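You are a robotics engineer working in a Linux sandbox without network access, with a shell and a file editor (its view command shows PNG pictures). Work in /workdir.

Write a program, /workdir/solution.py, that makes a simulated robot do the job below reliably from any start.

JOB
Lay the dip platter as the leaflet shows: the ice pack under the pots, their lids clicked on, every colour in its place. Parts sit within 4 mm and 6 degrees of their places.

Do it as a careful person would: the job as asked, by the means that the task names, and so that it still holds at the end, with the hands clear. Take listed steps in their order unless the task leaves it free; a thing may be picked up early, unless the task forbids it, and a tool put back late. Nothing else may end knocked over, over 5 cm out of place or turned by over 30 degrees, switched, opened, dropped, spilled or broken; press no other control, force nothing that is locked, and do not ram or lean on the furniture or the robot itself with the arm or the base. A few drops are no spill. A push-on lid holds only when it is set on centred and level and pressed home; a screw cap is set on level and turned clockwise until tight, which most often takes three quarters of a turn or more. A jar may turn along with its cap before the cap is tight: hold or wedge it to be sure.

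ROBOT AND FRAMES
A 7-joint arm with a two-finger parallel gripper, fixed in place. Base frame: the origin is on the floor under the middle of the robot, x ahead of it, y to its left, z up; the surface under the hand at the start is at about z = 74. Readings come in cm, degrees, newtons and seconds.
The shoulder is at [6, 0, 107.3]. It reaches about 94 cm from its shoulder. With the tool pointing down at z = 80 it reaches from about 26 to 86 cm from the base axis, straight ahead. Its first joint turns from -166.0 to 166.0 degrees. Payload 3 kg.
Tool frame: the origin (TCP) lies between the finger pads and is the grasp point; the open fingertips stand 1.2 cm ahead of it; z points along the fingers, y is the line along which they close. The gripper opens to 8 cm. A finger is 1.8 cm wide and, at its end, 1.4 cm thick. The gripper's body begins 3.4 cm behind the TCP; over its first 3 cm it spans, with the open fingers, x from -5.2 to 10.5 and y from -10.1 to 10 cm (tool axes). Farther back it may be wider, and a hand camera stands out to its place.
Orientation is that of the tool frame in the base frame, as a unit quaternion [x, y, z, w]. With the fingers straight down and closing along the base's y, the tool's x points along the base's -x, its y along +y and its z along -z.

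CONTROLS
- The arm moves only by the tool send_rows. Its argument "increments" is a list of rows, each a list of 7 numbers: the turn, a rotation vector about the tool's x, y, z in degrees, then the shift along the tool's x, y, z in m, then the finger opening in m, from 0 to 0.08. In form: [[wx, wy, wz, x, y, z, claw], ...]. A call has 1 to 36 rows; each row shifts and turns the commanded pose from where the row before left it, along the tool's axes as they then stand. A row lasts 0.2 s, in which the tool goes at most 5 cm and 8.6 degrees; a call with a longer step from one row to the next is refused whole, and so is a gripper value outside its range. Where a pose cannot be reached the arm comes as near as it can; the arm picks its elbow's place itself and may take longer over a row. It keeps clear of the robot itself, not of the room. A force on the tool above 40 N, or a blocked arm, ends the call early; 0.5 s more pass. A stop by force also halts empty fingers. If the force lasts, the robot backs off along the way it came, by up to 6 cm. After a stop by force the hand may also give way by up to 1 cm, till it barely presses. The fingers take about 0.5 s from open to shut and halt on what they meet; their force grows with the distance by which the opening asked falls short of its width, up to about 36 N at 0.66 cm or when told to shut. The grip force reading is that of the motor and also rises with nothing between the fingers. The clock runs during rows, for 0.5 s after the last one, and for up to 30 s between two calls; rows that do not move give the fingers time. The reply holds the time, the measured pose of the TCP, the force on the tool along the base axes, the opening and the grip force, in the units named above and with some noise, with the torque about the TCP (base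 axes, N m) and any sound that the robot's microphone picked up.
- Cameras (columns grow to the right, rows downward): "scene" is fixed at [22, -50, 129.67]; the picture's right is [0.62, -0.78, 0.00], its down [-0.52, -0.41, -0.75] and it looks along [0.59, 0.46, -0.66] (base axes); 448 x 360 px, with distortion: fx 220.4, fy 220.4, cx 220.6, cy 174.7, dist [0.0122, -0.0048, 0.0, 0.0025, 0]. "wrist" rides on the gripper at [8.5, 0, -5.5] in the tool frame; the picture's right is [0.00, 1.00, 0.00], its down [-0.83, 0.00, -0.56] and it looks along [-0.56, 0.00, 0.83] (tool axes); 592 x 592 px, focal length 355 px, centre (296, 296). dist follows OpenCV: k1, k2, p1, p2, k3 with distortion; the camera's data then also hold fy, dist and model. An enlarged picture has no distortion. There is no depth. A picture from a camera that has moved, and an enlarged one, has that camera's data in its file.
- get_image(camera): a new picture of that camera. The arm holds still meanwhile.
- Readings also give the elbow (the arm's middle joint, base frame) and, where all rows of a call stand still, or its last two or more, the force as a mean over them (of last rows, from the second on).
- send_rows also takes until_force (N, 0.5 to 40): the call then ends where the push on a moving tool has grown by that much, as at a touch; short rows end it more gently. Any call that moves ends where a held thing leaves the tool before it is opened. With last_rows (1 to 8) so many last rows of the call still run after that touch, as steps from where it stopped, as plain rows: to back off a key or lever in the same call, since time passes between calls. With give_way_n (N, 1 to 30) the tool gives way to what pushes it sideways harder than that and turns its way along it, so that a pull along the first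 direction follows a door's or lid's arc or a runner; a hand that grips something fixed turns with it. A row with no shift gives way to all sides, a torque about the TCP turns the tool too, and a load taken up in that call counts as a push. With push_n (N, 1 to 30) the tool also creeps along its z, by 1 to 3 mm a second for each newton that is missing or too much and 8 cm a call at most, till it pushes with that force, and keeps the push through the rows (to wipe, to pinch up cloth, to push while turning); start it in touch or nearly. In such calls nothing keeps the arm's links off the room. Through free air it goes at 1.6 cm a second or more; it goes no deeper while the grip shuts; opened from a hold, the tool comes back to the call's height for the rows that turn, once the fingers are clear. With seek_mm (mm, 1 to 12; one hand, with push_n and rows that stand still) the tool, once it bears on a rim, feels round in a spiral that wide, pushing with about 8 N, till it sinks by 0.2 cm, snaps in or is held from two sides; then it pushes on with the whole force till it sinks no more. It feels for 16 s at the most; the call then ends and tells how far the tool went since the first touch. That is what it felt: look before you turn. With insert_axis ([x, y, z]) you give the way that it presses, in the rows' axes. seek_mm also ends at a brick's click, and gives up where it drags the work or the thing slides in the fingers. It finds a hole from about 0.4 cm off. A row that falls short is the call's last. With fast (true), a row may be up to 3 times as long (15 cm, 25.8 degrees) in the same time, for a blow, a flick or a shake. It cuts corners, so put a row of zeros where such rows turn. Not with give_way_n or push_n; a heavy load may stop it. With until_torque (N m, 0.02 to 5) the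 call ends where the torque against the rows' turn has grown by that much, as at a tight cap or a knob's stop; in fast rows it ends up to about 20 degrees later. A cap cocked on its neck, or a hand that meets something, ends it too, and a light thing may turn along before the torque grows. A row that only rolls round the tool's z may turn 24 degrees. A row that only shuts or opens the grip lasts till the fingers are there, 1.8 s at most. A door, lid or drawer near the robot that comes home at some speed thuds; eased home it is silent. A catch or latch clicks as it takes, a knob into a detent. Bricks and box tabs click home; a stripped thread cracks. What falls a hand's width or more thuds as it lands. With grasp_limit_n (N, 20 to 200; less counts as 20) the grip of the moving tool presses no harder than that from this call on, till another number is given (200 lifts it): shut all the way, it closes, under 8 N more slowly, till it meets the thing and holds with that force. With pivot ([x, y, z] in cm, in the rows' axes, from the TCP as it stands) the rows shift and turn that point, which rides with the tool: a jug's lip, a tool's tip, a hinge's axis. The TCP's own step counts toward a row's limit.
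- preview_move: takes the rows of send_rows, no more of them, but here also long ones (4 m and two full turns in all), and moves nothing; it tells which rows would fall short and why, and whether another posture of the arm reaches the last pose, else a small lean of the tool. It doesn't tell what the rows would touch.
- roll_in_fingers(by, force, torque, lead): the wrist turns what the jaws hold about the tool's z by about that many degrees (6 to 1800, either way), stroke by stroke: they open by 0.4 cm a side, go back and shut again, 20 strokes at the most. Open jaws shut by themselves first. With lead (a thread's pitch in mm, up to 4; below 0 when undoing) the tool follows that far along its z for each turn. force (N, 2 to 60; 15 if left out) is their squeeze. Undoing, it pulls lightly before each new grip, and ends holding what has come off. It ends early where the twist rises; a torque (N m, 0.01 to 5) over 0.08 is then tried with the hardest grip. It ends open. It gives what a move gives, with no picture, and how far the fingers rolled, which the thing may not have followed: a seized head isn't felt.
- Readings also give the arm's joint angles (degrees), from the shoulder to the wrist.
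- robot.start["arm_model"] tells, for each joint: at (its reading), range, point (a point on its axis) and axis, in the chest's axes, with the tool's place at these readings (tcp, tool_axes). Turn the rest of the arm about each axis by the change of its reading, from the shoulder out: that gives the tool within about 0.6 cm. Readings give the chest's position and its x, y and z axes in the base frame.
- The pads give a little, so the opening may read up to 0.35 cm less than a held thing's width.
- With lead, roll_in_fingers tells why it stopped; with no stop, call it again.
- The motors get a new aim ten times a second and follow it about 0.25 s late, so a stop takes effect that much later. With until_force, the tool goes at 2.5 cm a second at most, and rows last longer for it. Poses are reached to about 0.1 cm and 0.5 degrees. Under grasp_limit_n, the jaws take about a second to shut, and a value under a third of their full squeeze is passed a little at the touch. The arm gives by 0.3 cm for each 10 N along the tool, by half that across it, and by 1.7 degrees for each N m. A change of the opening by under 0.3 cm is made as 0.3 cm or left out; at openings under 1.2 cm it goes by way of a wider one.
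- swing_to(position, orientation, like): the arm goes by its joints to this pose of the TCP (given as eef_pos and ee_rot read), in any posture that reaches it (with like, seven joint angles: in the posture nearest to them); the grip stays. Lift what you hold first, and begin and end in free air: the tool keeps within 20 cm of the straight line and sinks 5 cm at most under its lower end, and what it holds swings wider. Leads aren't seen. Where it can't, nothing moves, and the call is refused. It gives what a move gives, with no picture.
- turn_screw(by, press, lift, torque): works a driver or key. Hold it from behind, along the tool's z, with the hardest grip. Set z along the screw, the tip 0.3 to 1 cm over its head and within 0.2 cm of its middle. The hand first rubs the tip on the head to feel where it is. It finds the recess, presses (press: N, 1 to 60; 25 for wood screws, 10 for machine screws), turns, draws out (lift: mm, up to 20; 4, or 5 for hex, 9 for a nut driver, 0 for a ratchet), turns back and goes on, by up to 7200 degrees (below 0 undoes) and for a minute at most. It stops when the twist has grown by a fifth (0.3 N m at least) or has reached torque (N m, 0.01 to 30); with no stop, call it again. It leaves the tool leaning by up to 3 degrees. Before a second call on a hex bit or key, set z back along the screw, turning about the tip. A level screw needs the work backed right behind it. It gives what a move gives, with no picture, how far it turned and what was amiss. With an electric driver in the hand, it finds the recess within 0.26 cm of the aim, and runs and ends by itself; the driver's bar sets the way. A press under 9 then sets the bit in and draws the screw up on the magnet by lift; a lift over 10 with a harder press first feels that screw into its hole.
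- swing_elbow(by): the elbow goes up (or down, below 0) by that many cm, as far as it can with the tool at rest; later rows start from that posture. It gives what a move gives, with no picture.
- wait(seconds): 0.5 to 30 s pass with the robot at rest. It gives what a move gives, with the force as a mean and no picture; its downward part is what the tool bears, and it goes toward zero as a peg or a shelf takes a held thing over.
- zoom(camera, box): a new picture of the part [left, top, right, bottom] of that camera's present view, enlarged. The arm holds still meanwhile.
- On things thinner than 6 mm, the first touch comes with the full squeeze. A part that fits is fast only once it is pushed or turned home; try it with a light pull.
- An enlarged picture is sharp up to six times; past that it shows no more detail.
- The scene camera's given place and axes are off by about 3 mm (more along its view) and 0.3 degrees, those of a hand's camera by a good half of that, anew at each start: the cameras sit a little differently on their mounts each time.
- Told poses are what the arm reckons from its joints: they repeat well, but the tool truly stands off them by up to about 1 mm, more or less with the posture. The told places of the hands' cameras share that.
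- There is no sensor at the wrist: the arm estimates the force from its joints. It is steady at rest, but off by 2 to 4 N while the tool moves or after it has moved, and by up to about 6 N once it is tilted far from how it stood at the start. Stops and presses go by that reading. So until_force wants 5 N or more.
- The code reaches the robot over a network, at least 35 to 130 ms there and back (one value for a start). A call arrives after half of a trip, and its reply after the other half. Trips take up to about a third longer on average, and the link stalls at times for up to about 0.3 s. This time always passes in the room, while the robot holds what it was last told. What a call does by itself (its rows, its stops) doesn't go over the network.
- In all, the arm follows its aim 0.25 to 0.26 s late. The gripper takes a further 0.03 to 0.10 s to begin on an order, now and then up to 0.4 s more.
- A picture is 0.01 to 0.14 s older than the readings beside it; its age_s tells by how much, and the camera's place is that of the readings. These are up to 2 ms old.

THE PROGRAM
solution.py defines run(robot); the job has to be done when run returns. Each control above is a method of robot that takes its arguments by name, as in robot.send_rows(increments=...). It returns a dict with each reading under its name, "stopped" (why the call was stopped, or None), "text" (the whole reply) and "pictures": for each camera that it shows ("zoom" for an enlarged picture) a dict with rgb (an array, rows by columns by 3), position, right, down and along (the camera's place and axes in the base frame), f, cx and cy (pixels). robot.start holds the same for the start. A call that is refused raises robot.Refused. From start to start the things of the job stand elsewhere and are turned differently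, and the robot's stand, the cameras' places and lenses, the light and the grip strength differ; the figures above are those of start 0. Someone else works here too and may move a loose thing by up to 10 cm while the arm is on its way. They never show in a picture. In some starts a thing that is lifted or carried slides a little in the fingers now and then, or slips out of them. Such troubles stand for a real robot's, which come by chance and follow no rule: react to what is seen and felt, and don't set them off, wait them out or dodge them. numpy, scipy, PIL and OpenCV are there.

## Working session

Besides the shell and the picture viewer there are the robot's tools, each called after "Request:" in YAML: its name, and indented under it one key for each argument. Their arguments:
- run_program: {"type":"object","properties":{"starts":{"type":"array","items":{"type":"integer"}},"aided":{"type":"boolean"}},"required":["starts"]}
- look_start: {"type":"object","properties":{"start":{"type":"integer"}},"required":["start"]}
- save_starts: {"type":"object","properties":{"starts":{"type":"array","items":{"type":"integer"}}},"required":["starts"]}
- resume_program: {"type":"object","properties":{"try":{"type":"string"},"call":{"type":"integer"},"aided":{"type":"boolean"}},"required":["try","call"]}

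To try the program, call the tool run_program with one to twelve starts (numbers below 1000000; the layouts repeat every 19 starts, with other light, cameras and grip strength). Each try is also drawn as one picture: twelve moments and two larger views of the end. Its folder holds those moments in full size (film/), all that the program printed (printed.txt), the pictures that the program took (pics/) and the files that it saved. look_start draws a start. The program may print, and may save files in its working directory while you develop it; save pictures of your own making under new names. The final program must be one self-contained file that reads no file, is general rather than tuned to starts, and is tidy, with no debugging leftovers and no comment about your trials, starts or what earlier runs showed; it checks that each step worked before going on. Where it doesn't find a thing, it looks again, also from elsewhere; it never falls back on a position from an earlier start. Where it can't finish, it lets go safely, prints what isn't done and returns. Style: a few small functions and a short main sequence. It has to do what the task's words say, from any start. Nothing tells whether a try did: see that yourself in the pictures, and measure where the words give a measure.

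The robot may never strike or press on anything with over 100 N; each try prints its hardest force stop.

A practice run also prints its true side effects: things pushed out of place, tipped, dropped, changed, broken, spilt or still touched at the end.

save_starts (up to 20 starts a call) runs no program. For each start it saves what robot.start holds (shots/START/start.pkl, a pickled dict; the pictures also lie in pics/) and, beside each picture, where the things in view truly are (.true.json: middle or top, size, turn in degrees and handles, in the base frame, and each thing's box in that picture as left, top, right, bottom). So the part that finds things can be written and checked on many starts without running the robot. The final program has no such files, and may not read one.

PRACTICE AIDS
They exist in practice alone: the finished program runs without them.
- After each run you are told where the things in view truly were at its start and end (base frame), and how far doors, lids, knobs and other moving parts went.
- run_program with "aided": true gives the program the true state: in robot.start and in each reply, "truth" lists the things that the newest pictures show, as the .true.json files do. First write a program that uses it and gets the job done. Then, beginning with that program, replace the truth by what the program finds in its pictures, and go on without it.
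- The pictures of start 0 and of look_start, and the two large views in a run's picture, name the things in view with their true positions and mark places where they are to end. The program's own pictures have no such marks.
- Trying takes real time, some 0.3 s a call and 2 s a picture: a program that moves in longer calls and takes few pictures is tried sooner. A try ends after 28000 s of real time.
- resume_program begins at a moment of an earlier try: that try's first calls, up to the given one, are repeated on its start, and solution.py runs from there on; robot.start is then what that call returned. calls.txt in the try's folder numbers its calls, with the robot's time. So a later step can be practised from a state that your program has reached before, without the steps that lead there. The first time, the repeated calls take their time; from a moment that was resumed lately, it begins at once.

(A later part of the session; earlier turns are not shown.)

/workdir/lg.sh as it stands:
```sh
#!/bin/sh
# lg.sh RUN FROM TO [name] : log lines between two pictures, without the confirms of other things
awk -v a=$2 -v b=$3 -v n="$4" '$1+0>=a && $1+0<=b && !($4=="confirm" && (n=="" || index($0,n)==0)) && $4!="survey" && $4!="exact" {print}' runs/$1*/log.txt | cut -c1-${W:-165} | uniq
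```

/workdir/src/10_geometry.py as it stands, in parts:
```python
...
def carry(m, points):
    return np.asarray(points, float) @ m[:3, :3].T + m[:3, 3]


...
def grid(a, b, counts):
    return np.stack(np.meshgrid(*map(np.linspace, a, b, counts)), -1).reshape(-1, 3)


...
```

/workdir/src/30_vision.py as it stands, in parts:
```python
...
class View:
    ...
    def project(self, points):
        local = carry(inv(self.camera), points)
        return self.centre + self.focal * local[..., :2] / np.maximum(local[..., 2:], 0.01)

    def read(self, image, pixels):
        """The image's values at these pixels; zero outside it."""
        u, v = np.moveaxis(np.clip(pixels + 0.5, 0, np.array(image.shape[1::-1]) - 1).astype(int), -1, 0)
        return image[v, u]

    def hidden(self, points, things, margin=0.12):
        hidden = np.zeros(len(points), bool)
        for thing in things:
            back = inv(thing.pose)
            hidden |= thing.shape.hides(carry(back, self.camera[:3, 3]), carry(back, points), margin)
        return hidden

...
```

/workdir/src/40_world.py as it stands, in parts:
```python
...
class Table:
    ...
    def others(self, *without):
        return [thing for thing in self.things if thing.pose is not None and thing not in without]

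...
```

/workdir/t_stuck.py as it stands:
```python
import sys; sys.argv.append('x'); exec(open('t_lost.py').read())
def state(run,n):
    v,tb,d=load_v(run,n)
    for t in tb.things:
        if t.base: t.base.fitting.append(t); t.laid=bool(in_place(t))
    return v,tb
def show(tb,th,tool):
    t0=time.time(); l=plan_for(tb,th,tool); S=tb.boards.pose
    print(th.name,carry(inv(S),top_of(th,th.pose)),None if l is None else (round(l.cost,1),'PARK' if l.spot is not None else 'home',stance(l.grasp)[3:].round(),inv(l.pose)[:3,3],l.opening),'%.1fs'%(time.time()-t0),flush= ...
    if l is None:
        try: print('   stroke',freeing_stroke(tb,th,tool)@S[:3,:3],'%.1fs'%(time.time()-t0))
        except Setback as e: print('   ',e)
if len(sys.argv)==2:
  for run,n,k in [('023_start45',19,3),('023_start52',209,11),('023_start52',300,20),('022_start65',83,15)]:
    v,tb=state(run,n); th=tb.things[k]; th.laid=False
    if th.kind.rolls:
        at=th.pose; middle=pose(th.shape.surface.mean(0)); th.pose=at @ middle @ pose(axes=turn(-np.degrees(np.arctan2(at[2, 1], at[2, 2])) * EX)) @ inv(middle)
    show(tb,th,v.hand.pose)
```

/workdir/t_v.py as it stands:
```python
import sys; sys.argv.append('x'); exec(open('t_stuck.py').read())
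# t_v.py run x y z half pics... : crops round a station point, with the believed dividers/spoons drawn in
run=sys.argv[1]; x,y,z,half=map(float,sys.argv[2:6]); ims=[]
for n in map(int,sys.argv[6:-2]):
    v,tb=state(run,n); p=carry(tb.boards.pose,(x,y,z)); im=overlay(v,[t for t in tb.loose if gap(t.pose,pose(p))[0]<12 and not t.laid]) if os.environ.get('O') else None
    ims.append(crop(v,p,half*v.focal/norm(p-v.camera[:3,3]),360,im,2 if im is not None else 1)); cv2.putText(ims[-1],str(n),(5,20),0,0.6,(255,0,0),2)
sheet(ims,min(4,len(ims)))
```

View /workdir/view/m.png

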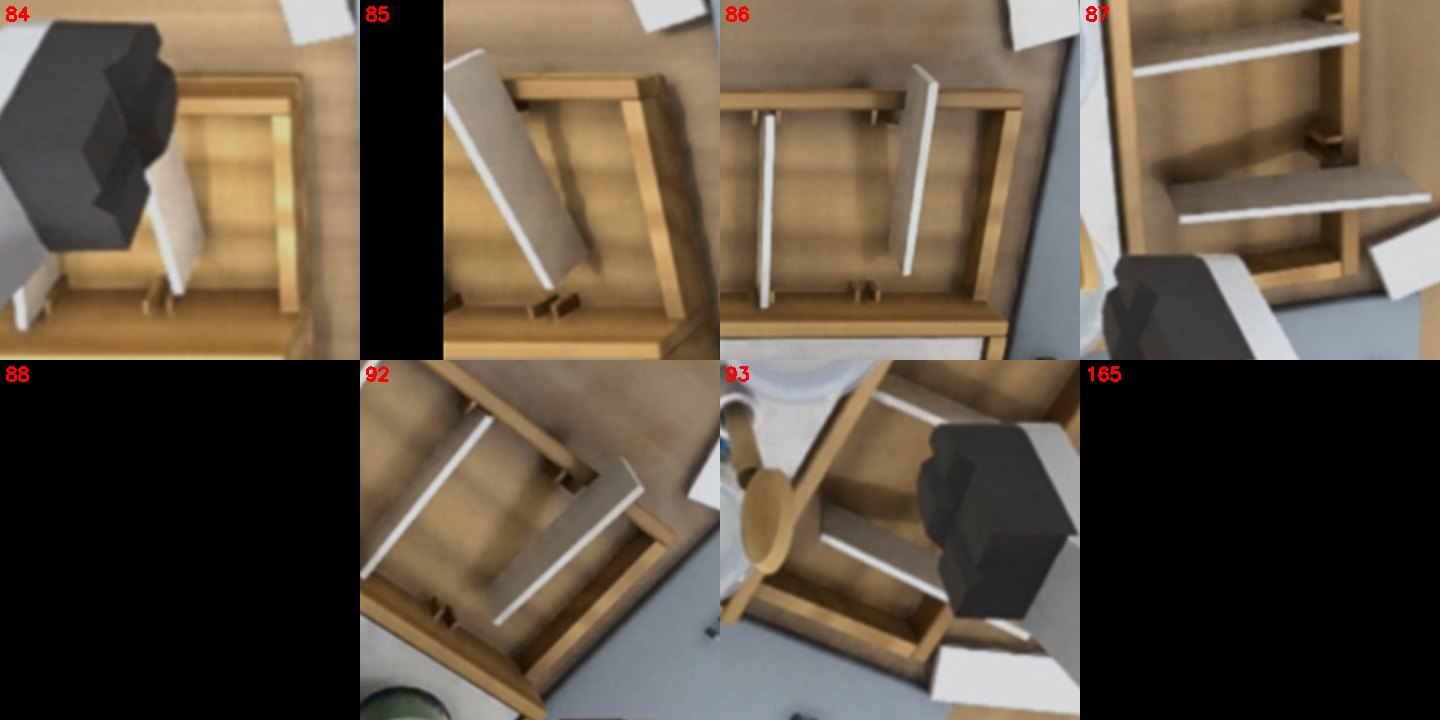

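```bash
cd /workdir && export OMP_NUM_THREADS=1; cat > t_x.py <<'E'
import sys; sys.argv.append('x'); exec(open('t_stuck.py').read())
# colours on the faces of known dividers
for run,pics in [('030_start58',(85,86,87,92)),('030_start84',(63,64,82,83)),('030_start86',range(205,215)),('026_start50',(214,215,216))]:
  for n in pics:
    v,tb=state(run,n); out=[]
    for th in tb.parts['dividers']:
        if not th.laid: continue
        eye=carry(inv(th.pose),v.camera[:3,3])
        if abs(eye[0])<4: continue
        P=carry(th.pose,grid((np.sign(eye[0])*0.2,-3,0.6),(np.sign(eye[0])*0.2,3,2.3),(1,4,3))); px=v.project(P); ok=v.read(v.free,px)&~v.hidden(P,tb.others(th))
        if ok.sum()>4:
            h=cv2.cvtColor(v.read(v.rgb,px[ok])[None],cv2.COLOR_RGB2HSV)[0]; out.append(np.r_[np.median(h,0),h[:,1].max(),h[:,2].min()])
    P=carry(tb.platter.pose,grid((-7,-11,0.8),(-3,11,0.8),(2,5,1))); px=v.project(P); ok=v.read(v.free,px)&~v.hidden(P,tb.others(tb.platter))
    w=cv2.cvtColor(v.read(v.rgb,px[ok])[None],cv2.COLOR_RGB2HSV)[0] if ok.any() else np.zeros((1,3))
    P=carry(tb.boards.pose,grid((-20,-11,0),(-13,11,0),(2,5,1))); px=v.project(P); ok=v.read(v.free,px)&~v.hidden(P,tb.others(tb.platter))
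    t=cv2.cvtColor(v.read(v.rgb,px[ok])[None],cv2.COLOR_RGB2HSV)[0] if ok.any() else np.zeros((1,3))
    print(run,n,*out[:2],'floor',np.median(w,0),'table',np.median(t,0))
E
python t_x.py;  grep -E "DROP|FAILED|search (divider|red)|!! (pick|hover|put|move|check)|CHECK (divider|red)|STROKE|passed its|left the tool|blocked" runs/030_start86/log.txt | uniq | cut -c1-170 | tail -n +6 | head -60
```

```text
030_start58 85 floor [ 35.43   0.46 177.26] table [ 32.14   0.35 176.09]
030_start58 86 floor [ 34.63   0.46 162.15] table [ 32.17   0.34 153.11]
030_start58 87 [ 33.16   0.37 153.11   0.39 126.56] [ 31.81   0.33 113.95   0.37  95.75] floor [ 31.47   0.38 177.5 ] table [ 32.48   0.34 162.25]
030_start58 92 [ 31.71   0.32 107.9    0.37  83.48] floor [ 34.07   0.42 151.57] table [ 32.34   0.35 139.08]
030_start84 63 floor [ 31.77   0.4  206.19] table [ 31.44   0.38 189.26]
030_start84 64 [31.34  0.38 97.81  0.42 75.75] floor [ 31.81   0.41 151.39] table [ 31.01   0.36 155.98]
030_start84 82 floor [ 34.61   0.53 183.86] table [ 31.3    0.39 152.47]
030_start84 83 floor [0. 0. 0.] table [0. 0. 0.]
030_start86 205 floor [ 31.79   0.51 186.62] table [ 29.18   0.42 182.28]
030_start86 206 [ 28.74   0.43 117.44   0.46  96.28] [ 28.71   0.37 106.03   0.4   83.12] floor [ 30.17   0.46 175.53] table [ 30.12   0.43 170.23]
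030_start86 207 floor [ 30.79   0.45 237.99] table [ 29.76   0.36 236.23]
030_start86 208 [ 29.64   0.35 171.95   0.37 129.63] floor [ 34.26   0.45 244.34] table [ 30.52   0.36 241.12]
030_start86 209 floor [0. 0. 0.] table [0. 0. 0.]
030_start86 210 floor [0. 0. 0.] table [0. 0. 0.]
030_start86 211 floor [ 36.78   0.47 244.38] table [ 29.83   0.43 187.19]
030_start86 212 floor [ 32.08   0.53 185.65] table [ 28.56   0.48 150.11]
030_start86 213 floor [ 31.94   0.52 174.1 ] table [ 29.37   0.42 170.94]
030_start86 214 [ 29.35   0.43 110.12   0.47 100.61] [29.01  0.38 97.44  0.42 82.96] floor [ 30.62   0.46 167.38] table [ 30.2    0.43 160.82]
026_start50 214 floor [ 33.52   0.51 168.62] table [ 31.01   0.38 177.16]
026_start50 215 [ 31.01   0.37 136.     0.42 118.19] floor [ 32.68   0.43 195.59] table [ 31.84   0.39 169.3 ]
026_start50 216 floor [ 32.14   0.46 174.92] table [ 31.16   0.36 178.54]
 24 c127 t232   !! pick_up the fingers met something
 38 c201 t372 DROP spoon [-16.8  -21.89  11.67]
 38 c201 t372   !! put_down dropped on purpose
 51 c265 t500   !! check it is not where it was put
 57 c292 t538 search red pot True [0.39, 0.28, 0.6, 0.37, 0.31, 0.39, 0.28, 0.63] [-22.02 -14.43   0.97] ERR [0.18 0.5  0.69] yaw -54.1 tilt 26/0
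 66 c352 t674 CHECK red pot off 0.27 0.0
 84 c513 t935 DROP cucumber bundle [-27.9  -29.98   6.24]
 84 c513 t935   !! put_down dropped on purpose
106 c643 t1167 DROP divider [-5.63 -0.21  8.72]
106 c643 t1167   !! put_down dropped on purpose
112 c670 t1205 search divider True [0.27, 0.23, 0.75, 0.58, 0.75, 0.49, 0.76, 0.39] [-5.63  1.06  1.76] ERR [ 0.03 -0.04 -0.02] yaw 8.2 tilt 81/100
115 c682 t1248   !! hover_over no grasp is free
121 c709 t1287 search divider True [0.27, 0.24, 0.23, 0.76, 0.76, 0.75, 0.76, 0.45] [-5.64  1.08  1.74] ERR [ 0.04 -0.03 -0.04] yaw 7.9 tilt 81/100
124 c721 t1330   !! hover_over no grasp is free
130 c748 t1369 search divider True [0.39, 0.3, 0.78, 0.8, 0.77, 0.74, 0.76, 0.37] [-5.63  1.07  1.79] ERR [ 0.02 -0.03 -0.01] yaw 8.4 tilt 81/100
138 c789 t1454   !! check it is not where it was put
144 c816 t1492 search divider True [0.76, 0.78, 0.27, 0.24, 0.27, 0.31, 0.81, 0.85] [-27.51  -0.1    0.2 ] ERR [ 0.06 -0.13  0.01] yaw 0.4 tilt 90/90
151 c852 t1572 CHECK divider off 0.13 0.0
156 c879 t1615 CHECK divider off 0.09 0.2
158 c892 t1636 DROP divider [-7.55 36.93  6.56]
158 c892 t1636   !! put_down dropped on purpose
164 c919 t1675 search divider True [0.79, 0.81, 0.68, 0.35, 0.48, 0.45, 0.8, 0.34] [-10.55  36.77   1.07] ERR [ 0.1  -0.08 -0.03] yaw 0.1 tilt 72/111
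169 c949 t1757   !! put_down the arm fell short
175 c976 t1796 search divider True [0.29, 0.38, 0.27, 0.28, 0.32, 0.26, 0.1, 0.66] [-26.07  45.95   4.4 ] (true far [18.9 71.7 75.5])
183 c1009 t1866 search divider True [0.51, 0.46, 0.48, 0.38, 0.47, 0.34, 0.49, 0.49] [-15.1   63.89   4.48] (true far [18.9 71.7 75.5])
191 c1042 t1945 search divider True [0.34, 0.44, 0.46, 0.31, 0.33, 0.22, 0.19, 0.43] [-11.09  72.96   4.48] (true far [18.9 71.7 75.5])
194 c1054 t2001   !! hover_over no grasp is free
200 c1081 t2042 search divider True [0.51, 0.75, 0.62, 0.7, 0.73, 0.59, 0.78, 0.35] [-10.51  36.77   1.02] ERR [ 0.14 -0.03 -0.08] yaw 0.4 tilt 73/111
202 c1089 t2080 STROKE divider [-0.   0.7  0. ]
208 c1122 t2151 search divider True [0.23, 0.35, 0.26, 0.41, 0.03, 0.81, 0.83] [-10.86  37.41   0.96] ERR [ 0.09  0.01 -0.07] yaw -0.6 tilt 73/108
210 c1130 t2168 STROKE divider [ 0.  -0.7 -0. ]
216 c1165 t2246 search divider True [0.78, 0.68, 0.78, 0.62, 0.53, 0.4, 0.44, 0.77] [-10.94  36.99   1.  ] ERR [ 0.06 -0.05 -0.06] yaw -0.3 tilt 74/107
219 c1180 t2300     send_rows stopped in row 1: the force on the tool passed its None F [1.5, -0.7, 0.6] w 1.5 [-9.23 37.17  2.84]
219 c1181 t2301   !! pick_up the fingers did not close on it
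225 c1208 t2340 search divider True [0.62, 0.54, 0.61, 0.52, 0.47, 0.76, 0.84, 0.32] [-9.06 36.96  0.82] 
232 c1242 t2424 CHECK divider off 0.06 0.1
238 c1269 t2463 search divider False [0.14, 0.05, 0.05, 0.29, 0.08, 0.29, 0.08, 0.12] [-9.48 76.16  4.51] (true far [42.5 54.4 76.2])
244 c1294 t2518 search divider True [0.5, 0.15, 0.43, 0.21, 0.25, 0.41, 0.48, 0.39] [-5.67 64.82  0.03] (true far [42.5 54.4 76.2])
252 c1327 t2594 search divider True [0.41, 0.42, 0.41, 0.44, 0.48, 0.34, 0.42, 0.12] [-5.17 72.6   1.35] (true far [42.5 54.4 76.2])
260 c1360 t2671 search divider True [0.4, 0.44, 0.4, 0.57, 0.34, 0.64, 0.38, 0.05] [-6.54 73.73  1.5 ] (true far [42.5 54.4 76.2])
268 c1395 t2752 search divider True [0.33, 0.12, 0.09, 0.36, 0.2, 0.35, 0.25, 0.46] [ 4.98 42.35  2.63] (true far [42.5 54.4 76.2])
276 c1428 t2820 search divider True [0.4, 0.51, 0.39, 0.44, 0.52, 0.57, 0.47, 0.35] [-0.38 59.08  4.54] (true far [42.5 54.4 76.2])
284 c1461 t2899 search divider True [0.39, 0.39, 0.45, 0.46, 0.44, 0.47, 0.0, 0.54] [-6.97 69.25  0.29] (true far [42.5 54.4 76.2])
286 c1471 t2943 FAILED the divider is lost
308 c1608 t3150 DROP carrot bundle [ -8.91 -18.85   6.73]
308 c1608 t3150   !! put_down dropped on purpose
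```

```bash
cd /workdir && export OMP_NUM_THREADS=1; ./lg.sh 030_start86 166 170 divider | grep -v "off 0\.[01]"; echo; ./lg.sh 030_start86 225 233 divider | grep -v "off 0\.[01].* 0\.[0-4]$"; O=1 python t_v.py 030_start86 -10 37 1 9 165 166 167 168 218 226 227 228
```

```text
166 c927 t1713 confirm divider True [0.83, 0.83, 0.28] [-10.51  36.8    0.97] ERR [ 0.13 -0.04 -0.11] yaw 0.1 tilt 71/111 
166 c927 t1713 confirm divider True [0.89, 0.89, 0.88] [-27.62   2.64   0.21] ERR [ 0.05 -0.12 -0.01] yaw 0.3 tilt 90/90 
166 c927 t1713 plan divider PARK pick [ 45. -32.  32.] put [ -0.  -0. -45.] open 4.8
166 c927 t1713 plan divider NONE
167 c932 t1728 confirm divider True [0.91, 0.91, 0.91] [-27.65   2.68   0.21] ERR [ 0.02 -0.08 -0.01] yaw 0.4 tilt 90/90 
167 c932 t1728 plan divider PARK pick [ 45. -32.  32.] put [ -0.  -0. -45.] open 4.8
167 c934 t1734     send_rows stopped in row 8: the force on the tool changed by None F [-0.7, 1.6, 0.7] w 4.79 [-27.21   1.27   1.52]
167 c934 t1734   lower (3.0, 0.4) left 0.01 F [-0.7  1.6  0.7]
169 c943 t1748   inhand [0.28, 0.79, 0.59, 0.7, 0.77, 0.77]  w 2.67 ERR [ 0.01 -0.05  0.07] yaw 15.3 tilt 90/90
169 c947 t1754   lower (1.6,) left 0.53 F [ 0.9 -0.5  3. ]
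169 c947 t1754   go_in 0.5300000000000011 dz 0.42
169 c949 t1757   !! put_down the arm fell short
169 c949 t1757 recover

225 c1208 t2340 search divider True [0.62, 0.54, 0.61, 0.52, 0.47, 0.76, 0.84, 0.32] [-9.06 36.96  0.82] 
227 c1216 t2377 confirm divider True [0.83, 0.84, 0.8, 0.22] [-9.11 36.95  0.82]  
227 c1216 t2377 plan divider NONE
227 c1216 t2377 plan divider  pick [135.   0.  -0.] put [45.  0. -0.] open 2.4
228 c1220 t2389 confirm divider True [0.94, 0.94, 0.94, 0.34] [-9.01 36.96  0.82]  
228 c1220 t2389 plan divider  pick [135.  -0.  -0.] put [45.  0. -0.] open 2.4
228 c1224 t2396   lower (3.0, 0.4) left -0.01 F [1.9 0.9 1. ]
230 c1232 t2407   inhand [0.4, 0.74, 0.64, 0.56, 0.6, 0.91]  w 0.32 ERR [-0.04 -0.06 -0.06] yaw -0.4 tilt 1/179
230 c1232 t2407   base True q 0.86 vis 0.40 [-0.11 -0.03 -0.07] ERR [-0.09 -0.05 -0.08] yaw -0.0 tilt 0/0
230 c1234 t2414   lower (np.float32(4.800244),) left 0.16 F [ 0.  -1.   3.2]
230 c1234 t2414   go_in 0.1602438545227045 dz 0.05
232 c1242 t2424   base True q 0.85 vis 0.35 [-0.08 -0.02 -0.06] ERR [-0.06 -0.04 -0.07] yaw -0.0 tilt 0/0
232 c1242 t2424 plan divider NONE
232 c1242 t2424   !! freeing_stroke the fingers cannot get at it
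232 c1242 t2424 recover
```

View /workdir/view/m.png

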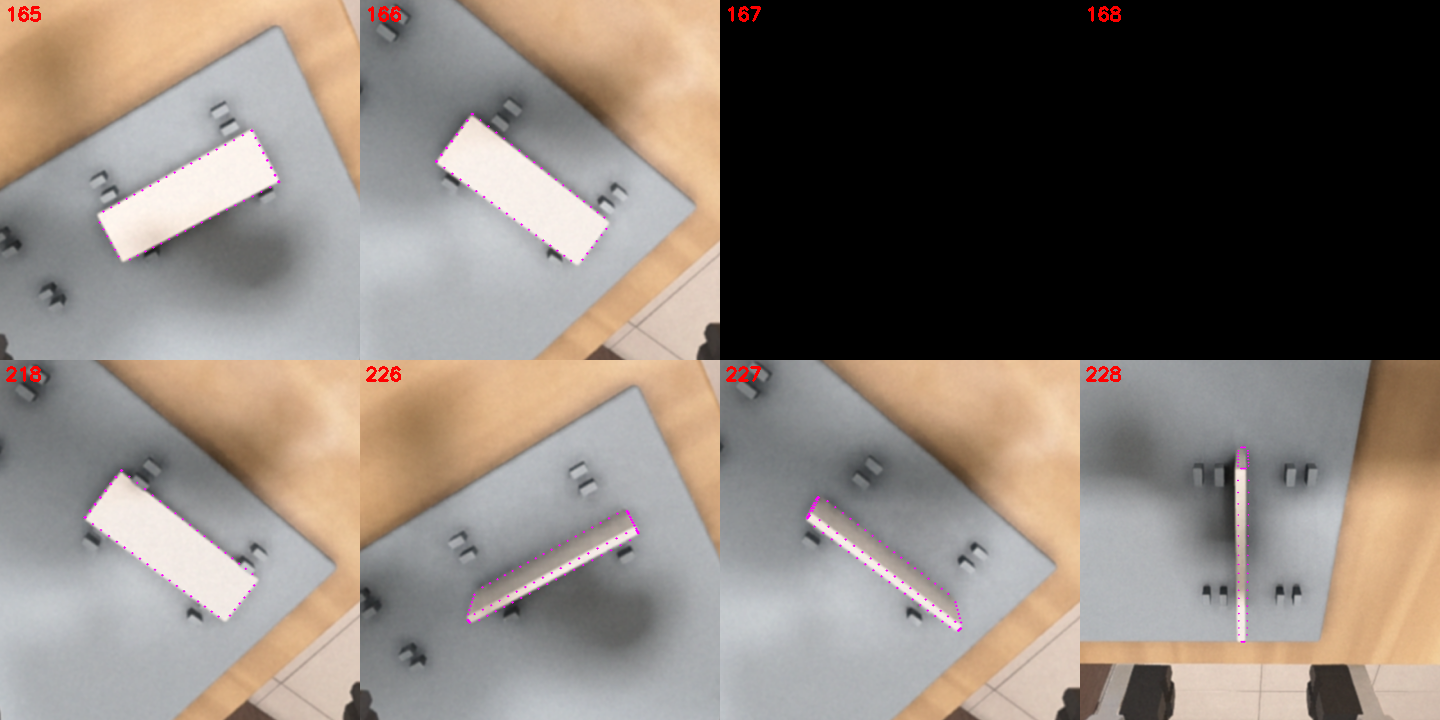

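```bash
cd /workdir && wc -l src/*.py && cat src/00_head.py src/10_geometry.py src/20_models.py src/25_things.py
```

```text
   11 src/00_head.py
  156 src/10_geometry.py
  131 src/20_models.py
   88 src/25_things.py
  246 src/30_vision.py
  161 src/40_world.py
  141 src/50_arm.py
   98 src/60_survey.py
  160 src/70_plan.py
  394 src/80_job.py
 1586 total
"""Lays the dip platter in the order and the colours that its leaflet shows."""
from contextlib import suppress
from copy import copy
from dataclasses import dataclass, field
from functools import cached_property, lru_cache
from itertools import permutations, product

import cv2
import numpy as np
from numpy.linalg import inv, norm
from scipy.spatial.transform import Rotation


# ---------------------------------------------------------------- poses (4 x 4, cm, degrees)

EX, EY, EZ = np.eye(3)
DOWN = np.diag([-1.0, 1.0, -1.0])


def pose(place=(0, 0, 0), axes=np.eye(3)):
    return np.block([[axes, np.reshape(place, (3, 1))], [np.zeros(3), 1.0]])


def turn(vector):
    return Rotation.from_rotvec(np.radians(vector)).as_matrix()


def flat(x=0.0, y=0.0, z=0.0, yaw=0.0):
    return pose((x, y, z), turn(yaw * EZ))


def carry(m, points):
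    return np.asarray(points, float) @ m[:3, :3].T + m[:3, 3]


def shifted(m, by):
    return pose(m[:3, 3] + by, m[:3, :3])


def nudged(m, step):
    """The pose shifted by step[:3] and turned about its origin by the rotation vector step[3:]."""
    return pose(m[:3, 3] + step[:3], turn(step[3:]) @ m[:3, :3])


def between(a, b):
    """The step that nudges pose a to pose b."""
    return np.append(b[:3, 3] - a[:3, 3], np.degrees(Rotation.from_matrix(b[:3, :3] @ a[:3, :3].T).as_rotvec()))


def gap(a, b):
    """How far two poses are apart, in cm and in degrees."""
    return norm(between(a, b).reshape(2, 3), axis=1)


def yaw_of(m):
    return np.degrees(np.arctan2(m[1, 0] - m[0, 1], m[0, 0] + m[1, 1]))


def unit(v):
    return v / np.maximum(norm(v, axis=-1, keepdims=True), 1e-9)


def dot(a, b):
    return np.einsum("...i,...i", a, b)


def circle(count, start=0.0):
    angles = np.radians(start + np.arange(count) * 360 / count)
    return np.column_stack([np.cos(angles), np.sin(angles), 0 * angles])


def grid(a, b, counts):
    return np.stack(np.meshgrid(*map(np.linspace, a, b, counts)), -1).reshape(-1, 3)


def shell(a, b, spacing):
    """Points all over the faces of a block."""
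    counts = (np.abs(np.subtract(b, a)) / spacing + 2).astype(int)
    return np.vstack([grid(a, b, np.where(axis, 2, counts)) for axis in np.eye(3)])


# ---------------------------------------------------------------- wire models

class Shape:
    """A thing's edges and colours as they show in a picture, and the solids that it fills."""

    def __init__(self, grain=0.2, plain=False):
        self.grain, self.plain = grain, plain      # plain: of one colour right up to its outline
        self.edges = np.zeros((0, 14))        # point, way, two face normals, rounding, shows as a crease
        self.skin = np.zeros((0, 7))          # point, normal, colour
        self.surface = np.zeros((0, 3))
        self.boxes, self.drums = [], []

    def add_edges(self, points, ways, face_a, face_b, rounding=0.0, crease=True):
        columns = np.broadcast_arrays(points, ways, face_a, face_b)
        self.edges = np.vstack([self.edges, np.hstack([*columns, np.tile([rounding, crease], (len(points), 1))])])
        return self

    def line(self, a, b, face_a=EZ, face_b=EZ, rounding=0.0, spacing=0.5, crease=True):
        way = np.subtract(b, a)
        count = max(2, int(norm(way) / spacing + 0.4))
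        points = a + np.outer((np.arange(count) + 1) / (count + 1), way)
        return self.add_edges(points - rounding * (face_a + face_b), unit(way), face_a, face_b, rounding, crease)

    def ring(self, centre, radius, up=1, out=1):
        radial = circle(max(16, int(14 * radius)))
        return self.add_edges(centre + radius * radial, np.cross(EZ, radial), up * EZ, out * radial)

    def box(self, a, b, edges="", rounding=0.0, spacing=0.5):
        """A block between two corners; edges names those that show: t(op), u(pright), b(ottom)."""
        low, high = np.minimum(a, b), np.maximum(a, b)
        self.boxes.append((low + 0.3 * rounding, high - 0.3 * rounding))
        self.surface = np.vstack([self.surface, shell(low, high, self.grain)])
        for (way, u, v), s, t in product([(EX, EY, EZ), (EY, EX, EZ), (EZ, EX, EY)], (-1, 1), (-1, 1)):
            if ("u" if way[2] else "t" if t > 0 else "b") in edges:
                start = np.where(s * u + t * v > 0, high, low)
                self.line(start, start + way * (high - low), s * u, t * v, rounding, spacing)
        return self

    def drum(self, x, y, low, high, radius, shows=True):
        self.drums.append((x, y, low, high, radius))
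        out, arc, z = shell((0, 0, low), (radius, 2 * np.pi * radius, high), self.grain).T
        self.surface = np.vstack([self.surface, np.c_[x + out * np.cos(arc / radius), y + out * np.sin(arc / radius), z]])
        for u, v in product((-EX, EX), (-EY, EY)) if shows else ():
            corner = (x, y, 0) + radius * (u + v)
            self.line(corner + low * EZ, corner + high * EZ, u, v, radius, 0.35, crease=False)
        return self

    def paint(self, colour, points, normals=(0, 0, 0)):
        columns = np.broadcast_arrays(points, normals)
        self.skin = np.vstack([self.skin, np.hstack([*columns, np.full((len(points), 1), list(COLOURS).index(colour))])])
        return self

    @cached_property
    def halo(self):
        """Points around the shape, painted like it."""
        corners = grid(self.surface.min(0) - 1.2, self.surface.max(0) + 1.2, (2, 2, 2))
        return np.column_stack([corners, 0 * corners, np.full(8, self.skin[0, 6])])

    def outline(self, eye, chosen=slice(None)):
        """Points on the edges as seen from eye (or from many), the edges' ways, which of them show,
        and for those that bound the thing, the way out of it."""
        points, ways, face_a, face_b, rounding, crease = np.hsplit(self.edges[chosen], [3, 6, 9, 12, 13])
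        sight = eye[..., None, :] - points
        see_a, see_b = dot(sight, face_a) > 0, dot(sight, face_b) > 0
        across = np.cross(ways, sight)
        near = np.minimum(rounding / norm(across, axis=-1, keepdims=True), 1)
        across = unit(across)
        tangent = across * np.sign(dot(across, face_a + face_b))[..., None] * np.sqrt(1 - near ** 2)
        bulge = np.where((see_a & see_b)[..., None], unit(face_a + face_b), tangent + near * np.cross(across, ways))
        rim = see_a ^ see_b
        return points + rounding * bulge, ways, rim | (see_a & (crease[:, 0] > 0)), tangent * rim[..., None]

    def hides(self, eye, points, margin):
        """Which points lie behind the solids, grown by margin."""
        sight = eye - points + 1e-9
        hidden = np.zeros(len(points), bool)
        for low, high in self.boxes:
            a, b = (low - margin - points) / sight, (high + margin - points) / sight
            hidden |= np.maximum(np.minimum(a, b).max(1), 0) < np.minimum(np.maximum(a, b).min(1), 1)
        for x, y, low, high, radius in self.drums:
            a, b = (low - margin - points[:, 2]) / sight[:, 2], (high + margin - points[:, 2]) / sight[:, 2]
            first, last = np.maximum(np.minimum(a, b), 0), np.minimum(np.maximum(a, b), 1)
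            off, way = points[:, :2] - (x, y), sight[:, :2]
            nearest = np.clip(-dot(off, way) / dot(way, way), first, last)
            hidden |= (first < last) & (norm(off + nearest[:, None] * way, axis=1) < radius + margin)
        return hidden


# ---------------------------------------------------------------- what the things look like

COLOURS = {  # hue, how far off it may be, least and most saturation, least brightness
    "slate": (205, 180, 0.0, 0.22, 60), "wood": (34, 9, 0.28, 0.8, 50), "white": (0, 180, 0.0, 0.16, 165),
    "clear": (0, 180, 0.0, 0.25, 165), "sky": (202, 12, 0.33, 1.0, 150), "blue": (226, 17, 0.22, 1.0, 30),
    "green": (138, 22, 0.22, 1.0, 30), "red": (1, 11, 0.4, 1.0, 50), "cream": (48, 22, 0.07, 0.32, 170),
    "herb": (73, 14, 0.17, 0.45, 120), "salmon": (22, 8, 0.38, 0.68, 150), "orange": (20, 6, 0.5, 1.0, 65),
    "lime": (98, 32, 0.22, 0.8, 40), "ivory": (42, 38, 0.03, 0.27, 95), "yellow": (52, 10, 0.38, 1.0, 130),
}
BOARD_GREY = np.array([136, 141, 145])
SLOTS = 5.28 * (np.arange(4) - 1.5)
SOCKETS, RACKS, RAILS = [(0.5, -42), (8, -42)], list(product((-11.6, -7.6), (24, 37))), (18.5, 42.4)    # stands on the boards
DRAWING, DRAWING_SCALE = np.array([4.7, -10.15, 0]), 0.35       # the view from above on the leaflet


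@lru_cache(None)
def fingers_shape(opening):
    """The fingers, in the tool's frame."""
    shape = Shape(0.3)
    steps = [(0, 1.47, 1.2, 0.1), (0, 1.62, 0.1, -0.5), (0.7, 2.05, -0.5, -1.3), (0.9, 2.4, -1.3, -1.9), (0.9, 2.75, -1.9, -3.4)]
    for side, (inner, outer, a, b) in product((-1, 1), steps):
        shape.box((-0.92, side * (opening / 2 + inner), a), (0.92, side * (opening / 2 + outer), b))
    return shape


@lru_cache(None)
def palm_shape():
    """The gripper's body, the camera, the wrist and all places where the forearm's end may be, in the tool's frame."""
    shape = Shape(0.8).box((-2.3, -10.1, -3.4), (2.3, 10.1, -10)).drum(0, 0, -16, -9, 5.5, False)
    shape.surface = np.vstack([shape.surface, *(radius * circle(60) - back * EZ for radius, back in [(9.5, 15.2), (13.4, 16.8), (15, 20.7)])])
    return shape.box((0, -2, -4.7), (10.9, 2, -9)).box((-5.2, -3.2, -5), (0, 3.2, -9))


def finger_edges(opening):
    shape = Shape()
    pad_top, pad_far, pad_inner, pad_tip = (0.88, 0.92, -0.53), (-0.9, 0.82, -0.515), (-0.96, 0.02, -0.45), (0.75, 0.97, 1.09)
    tip, heel, bend = (0.755, 1.447, 1.07), (0.70, 1.635, -0.435), (0.95, 2.54, -2.17)
    lines = [(pad_top, pad_far), (pad_far, pad_inner), (pad_top, pad_tip), (tip, heel), (heel, bend),
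             (pad_far, (-0.85, 1.53, -1.9)), (tip, (0.75, 0.2, 1.09))]
    for side, ends in product((-1, 1), lines):
        a, b = (np.add(ends, (0, opening / 2, 0)) * (1, side, 1))
        shape.line(a, b, EX, EX, spacing=0.15)
    return shape


def boards_shape():
    shape = Shape()
    for side in (-1, 1):
        a, b = np.array([(-13.9, 16.63 * side, 0), (11.8, 44.33 * side, 0.8)])
        shape.box(a, b).box(a, b - 0.08 * EZ, "t", spacing=1.2).paint("slate", grid(a + (1, side, 0.8), b - (1, side, 0), (4, 3, 1)))
    for x, y in SOCKETS:
        shape.drum(x, y, 0.8, 3.0, 1.1, False)
    for y in RAILS:
        shape.box((4.1, y - 0.5, 0.8), (10.8, y + 0.5, 1.8))
    for (x, y), side, end in product(RACKS, (-1, 1), (-1, 1)):
        shape.box((x + 0.3 * side, y + 3.0 * end, 0.8), (x + 0.6 * side, y + 3.8 * end, 1.5))
    return shape.paint("wood", grid((-16.5, -42, 0), (-16.5, 42, 0), (1, 10, 1))).paint("wood", grid((-8, -12, 0), (8, 12, 0), (3, 2, 1)))


def leaflet_shape():
    """The sheet: x runs up it, z stands out of it."""
    shape = Shape().box((0, -21.3, -0.2), (30.1, 21.3, 0), "t", spacing=1.2)
    corners = DRAWING + DRAWING_SCALE * np.array([(-10, -14, 0), (-10, 14, 0), (10, 14, 0), (10, -14, 0)])
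    for a, b in zip(corners, np.roll(corners, 1, 0)):
        shape.line(a, b)
    return shape.paint("white", grid((0.5, -20, 0), (29, 20, 0), (2, 8, 1))).paint("white", grid((3, -2, 0), (7, 2, 0), (2, 2, 1)))


def platter_shape():
    shape = Shape().box((-10, -14, 0), (10, 14, 0.75)).paint("wood", grid((-9.6, -13.6, 2), (9.6, 13.6, 2), (2, 6, 1)))
    for x, high in (-10, 2.4), (0, 4.8), (9.2, 4.8):
        shape.box((x, -14, 0), (x + 0.8, 14, high), "t", 0.1)
    for side in (-1, 1):
        shape.box((-9.2, 13.2 * side, 0), (0, 14 * side, 2.4), "t", 0.1).box((0.8, 13.2 * side, 0), (9.2, 14 * side, 4.8), "t", 0.1)
        shape.box((0.8, 11.3 * side, 0), (9.2, 13.2 * side, 3.95)).line((0.8, 11.3 * side, 4), (9.2, 11.3 * side, 4), EZ, -side * EY, 0.1)
        for x in 0.8, 8.1:
            shape.box((x, 7 * side, 0), (x + 1.1, 11.3 * side, 1.6), "t", 0.05)
        for x, y in product((-9.2, -0.6), SLOTS):
            shape.box((x, y + 0.38 * side, 0.8), (x + 0.6, y + 0.62 * side, 2.4), "t", spacing=0.25)
    return shape


def ice_shape():
    return Shape(plain=True).box((-2.77, -10.97, 0), (2.77, 10.97, 1.77), "tub", 0.3).paint("sky", grid((-2, -10, 0.9), (2, 10, 0.9), (2, 8, 1)))


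def holder_shape():
    shape = Shape().box((-4.05, -13.05, 0), (4.05, 13.05, 0.45), "t").paint("white", grid((-3.3, -12, 0.4), (3.3, 12, 0.4), (2, 8, 1)))
    for y in -8.8, 0, 8.8:
        shape.ring((0, y, 0.45), 2.53, out=-1)
    for y in -4.4, 4.4:
        shape.drum(0, y, 0.45, 2.8, 0.9).ring((0, y, 2.8), 0.9)
    return shape


def pot_shape(colour, dip):
    shape = Shape().drum(0, 0, 0, 5.15, 2.38).ring(5.12 * EZ, 2.38).ring(5.12 * EZ, 2.13, out=-1).ring(0.08 * EZ, 2.36, up=-1)
    return shape.paint(colour, 2.3 * circle(12) + 3.8 * EZ, circle(12)).paint(dip, 0.9 * circle(5) + 4.6 * EZ, EZ)


def lid_shape():
    shape = Shape().drum(0, 0, 0, 1.35, 2.74).ring(1.3 * EZ, 2.74).ring(0.93 * EZ, 2.74).ring(0.1 * EZ, 2.73, up=-1)
    return shape.paint("clear", 2 * circle(10) + EZ)


def spoon_shape():
    shape = Shape().drum(0, 0, 0, 7.6, 0.44).paint("wood", grid((0, 0, 3), (0, 0, 10.5), (1, 1, 10)))
    rim = circle(20)[:, [2, 0, 1]] * (1, 1.2, 1.8) + (-0.3, 0, 9.4)
    for a, b in zip(rim, np.roll(rim, 1, 0)):
        shape.line(a, b, -EX, unit(np.cross(b - a, -EX)))
    return shape.box((-0.2, -0.8, 8.1), (0.35, 0.8, 10.7))


def divider_shape():
    shape = Shape().box((-0.2, -4.45, 0), (0.2, 4.45, 2.8), "tub", 0.04)
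    for end, (z, face) in product((-EY, EY), [(0, -EZ), (2.8, EZ)]):
        shape.line(4.45 * end + (-0.12, 0, z), 4.45 * end + (0.12, 0, z), end, face, 0.04, 0.04)
    return shape.paint("white", grid((0, -4.1, 0.1), (0, 4.1, 2.7), (1, 6, 3)))


def bundle_shape(colour):
    shape = Shape(plain=True).box((-3.5, -1.7, 1.25), (3.5, 1.7, 2.2), rounding=0.2).box((-3.5, -1.15, 0.3), (3.5, 1.15, 3.15))
    middle, radial = 1.72 * EZ, circle(20)[:, [2, 0, 1]]
    for u, v in product((-EY, EY), (-EZ, EZ)):
        corner = middle + 1.72 * (u + v)
        shape.line(corner - 3.5 * EX, corner + 3.5 * EX, u, v, 1.72, 0.35, crease=False)
    for x, face in (-3.5, -EX), (3.5, EX), (-0.06, radial), (0, radial), (0.06, radial):       # the ends and the band
        shape.add_edges(middle + 1.72 * radial + x * EX, np.cross(EX, radial), radial, face)
    return shape.paint(colour, grid((-2.9, -0.9, 1.72), (2.9, 0.9, 1.72), (6, 2, 1)))


# ---------------------------------------------------------------- how the things lie and are held

HALF_TURNS, ALL_TURNS = [flat(), flat(yaw=180)], [flat(yaw=yaw) for yaw in range(0, 360, 15)]


@dataclass(eq=False)
class Kind:
    grips: tuple = ()           # a point between the pads, the line they close along, its width, its drawback
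    twins: tuple = (flat(),)    # the turns that leave it as it was
    rests: tuple = (flat(),)    # how it can lie on level ground
    stands: tuple = (flat(),)   # how it may be put down there
    seats: tuple = ()           # where the boards have a stand for it
    broad: tuple = None         # where the fingertips can bear on it, if not on its middle
    wobble: float = 8.0         # how far it may lean where it is found, in degrees
    short: float = 0.45         # how far short of its place it may be let go
    room: float = None          # how far off its place it may lie, if that place does not hold it
    drop: float = 0.0           # how far it has to slide in by itself, where the fingers can't follow
    squeeze: float = 32.0       # how hard it is gripped, in newtons
    rolls: bool = False         # about its x
    clicks: bool = False
    from_front: bool = False    # whether it is carried low along the platter's front, not over the pots
    feels: bool = False         # whether it can feel its way in, like a round peg


@dataclass(eq=False)
class Thing:
    name: str
    shape: Shape
    pose: np.ndarray = None
    kind: Kind = Kind(wobble=0)
    base: object = None       # what it belongs in or on,
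    place: np.ndarray = None  # and where
    laid: bool = False        # whether it is home there
    pressed: bool = False     # whether it was pressed since it was last put down
    fitting: list = field(default_factory=list)     # the parts that belong in or on it
    detours: int = 0          # how often it was put down elsewhere
    nudges: int = 0           # how often it was drawn towards its place
    misses: list = field(default_factory=list)      # the grasps that failed
    doubts: list = field(default_factory=list)      # where it was thought to be when something went wrong

    @property
    def goal(self):
        return self.base.pose @ self.place

    @property
    def riders(self):
        return [part for part in self.fitting if part.laid]

    def move_to(self, at):
        for rider in self.riders:
            rider.move_to(at @ inv(self.pose) @ rider.pose)
        self.pose = at


def make_parts():
    """The parts by their sort; their places are given by the leaflet."""
    ice = Kind([((0, 0, z), EX, 5.55, z) for z in (0.8, 1.0)], HALF_TURNS, room=0.29, drop=4.0)
    holder = Kind([((0, 4.4, z), way, 1.8, z) for z in (1.4, 1.9) for way in circle(12)[:6]], HALF_TURNS)
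    pot = Kind([((0, 0, z), EX, 4.8, z) for z in (3.8, 4.4)], ALL_TURNS, [flat(), pose(2.4 * EZ, turn(90 * EY))],
               [flat(), *(pose(0.62 * EZ, turn(lean * EX)) for lean in (-15, 15))], short=1.0, feels=True)
    lid = Kind([((0, 0, z), EX, 5.5, 4 * z) for z in (0.75, 1.0, 1.25)], ALL_TURNS, short=0.6, clicks=True)
    lying = [pose((0, -5.6, 0.45), turn(-lean * EX) @ turn(side * EZ)) for lean, side in product((90, 76), (90, -90))]
    handle = [((0, 0, z), way, 0.88, 7 + abs(z - 5) / 2) for z in (1.0, 3.0, 5.0, 6.5) for way in circle(16)[:8]]
    turning = [((0, 0, z), turn(skew * EX) @ EY, abs(skew) / 15, 60) for z, skew in product((1.8, 5.8), (-55, -30, 30, 55))]
    spoon = Kind([((0, 0, 7.7), EX, 0.88, 0), ((0, 0, 8.9), EX, 0.7, 4), ((0, 0, 9.4), EY, 2.4, 6), *handle, *turning],
                 rests=[flat(), *lying[:2]], stands=lying, seats=[flat(x, y, 0.8) for x, y in SOCKETS],
                 broad=(0, 0, 9.4), short=2.0, feels=True, from_front=True)
    flips = HALF_TURNS + [pose(2.8 * EZ, turn(180 * axis)) for axis in (EX, EY)]
    ways_up = [flat(), pose(4.45 * EZ, turn(-90 * EX) @ turn(180 * EZ)), pose((-1.4, 0, 0.2), turn(90 * EY))]
    faces = [((0, y, z), EX, 0.4, 2 * (y + z)) for y, z in [(0, 1.4), (0, 2.2), (1.5, 1.9), (3.3, 1.9)]]
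    sides = [((0, y, 1.4), turn(skew * EY) @ EZ, 2.8, 8 + abs(skew) / 4) for y, skew in [(0, 0), (0, 20), (2.5, 0), (2.5, 20), (2.5, -20)]]
    divider = Kind(faces + sides, flips, ways_up, ways_up[:2], [flat(x, y, 0.8) for x, y in RACKS], short=0.9, room=0.36)
    flanks = [((x, 0, z), turn(skew * EX) @ EY, 3.35, 5 * z + 3 * x + abs(skew) / 2) for x, z, skew in product((0, 2.2), (1.4, 2.0), (0, -20, 20))]
    bundle = Kind([*flanks, ((0, 0, 1.8), EX, 7.0, 32), ((0, 0, 3.5), EY, 2.3, 36)],
                  HALF_TURNS, wobble=4, room=0.29, drop=2.7, squeeze=20, rolls=True)
    vegetables = {"carrot": "orange", "cucumber": "lime", "pepper": "red", "radish": "ivory", "corn": "yellow"}
    dips = {"green": "herb", "blue": "cream", "red": "salmon"}
    return {
        "ice": [Thing("ice pack", ice_shape(), kind=ice)],
        "holder": [Thing("pot holder", holder_shape(), kind=holder)],
        "pots": [Thing(f"{colour} pot", pot_shape(colour, dip), kind=pot) for colour, dip in dips.items()],
        "lids": [Thing("lid", lid_shape(), kind=lid) for _ in range(3)],
        "spoons": [Thing("spoon", spoon_shape(), kind=spoon) for _ in range(2)],
        "dividers": [Thing("divider", divider_shape(), kind=divider) for _ in range(4)],
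        "bundles": [Thing(f"{name} bundle", bundle_shape(colour), kind=bundle) for name, colour in vegetables.items()],
    }
```

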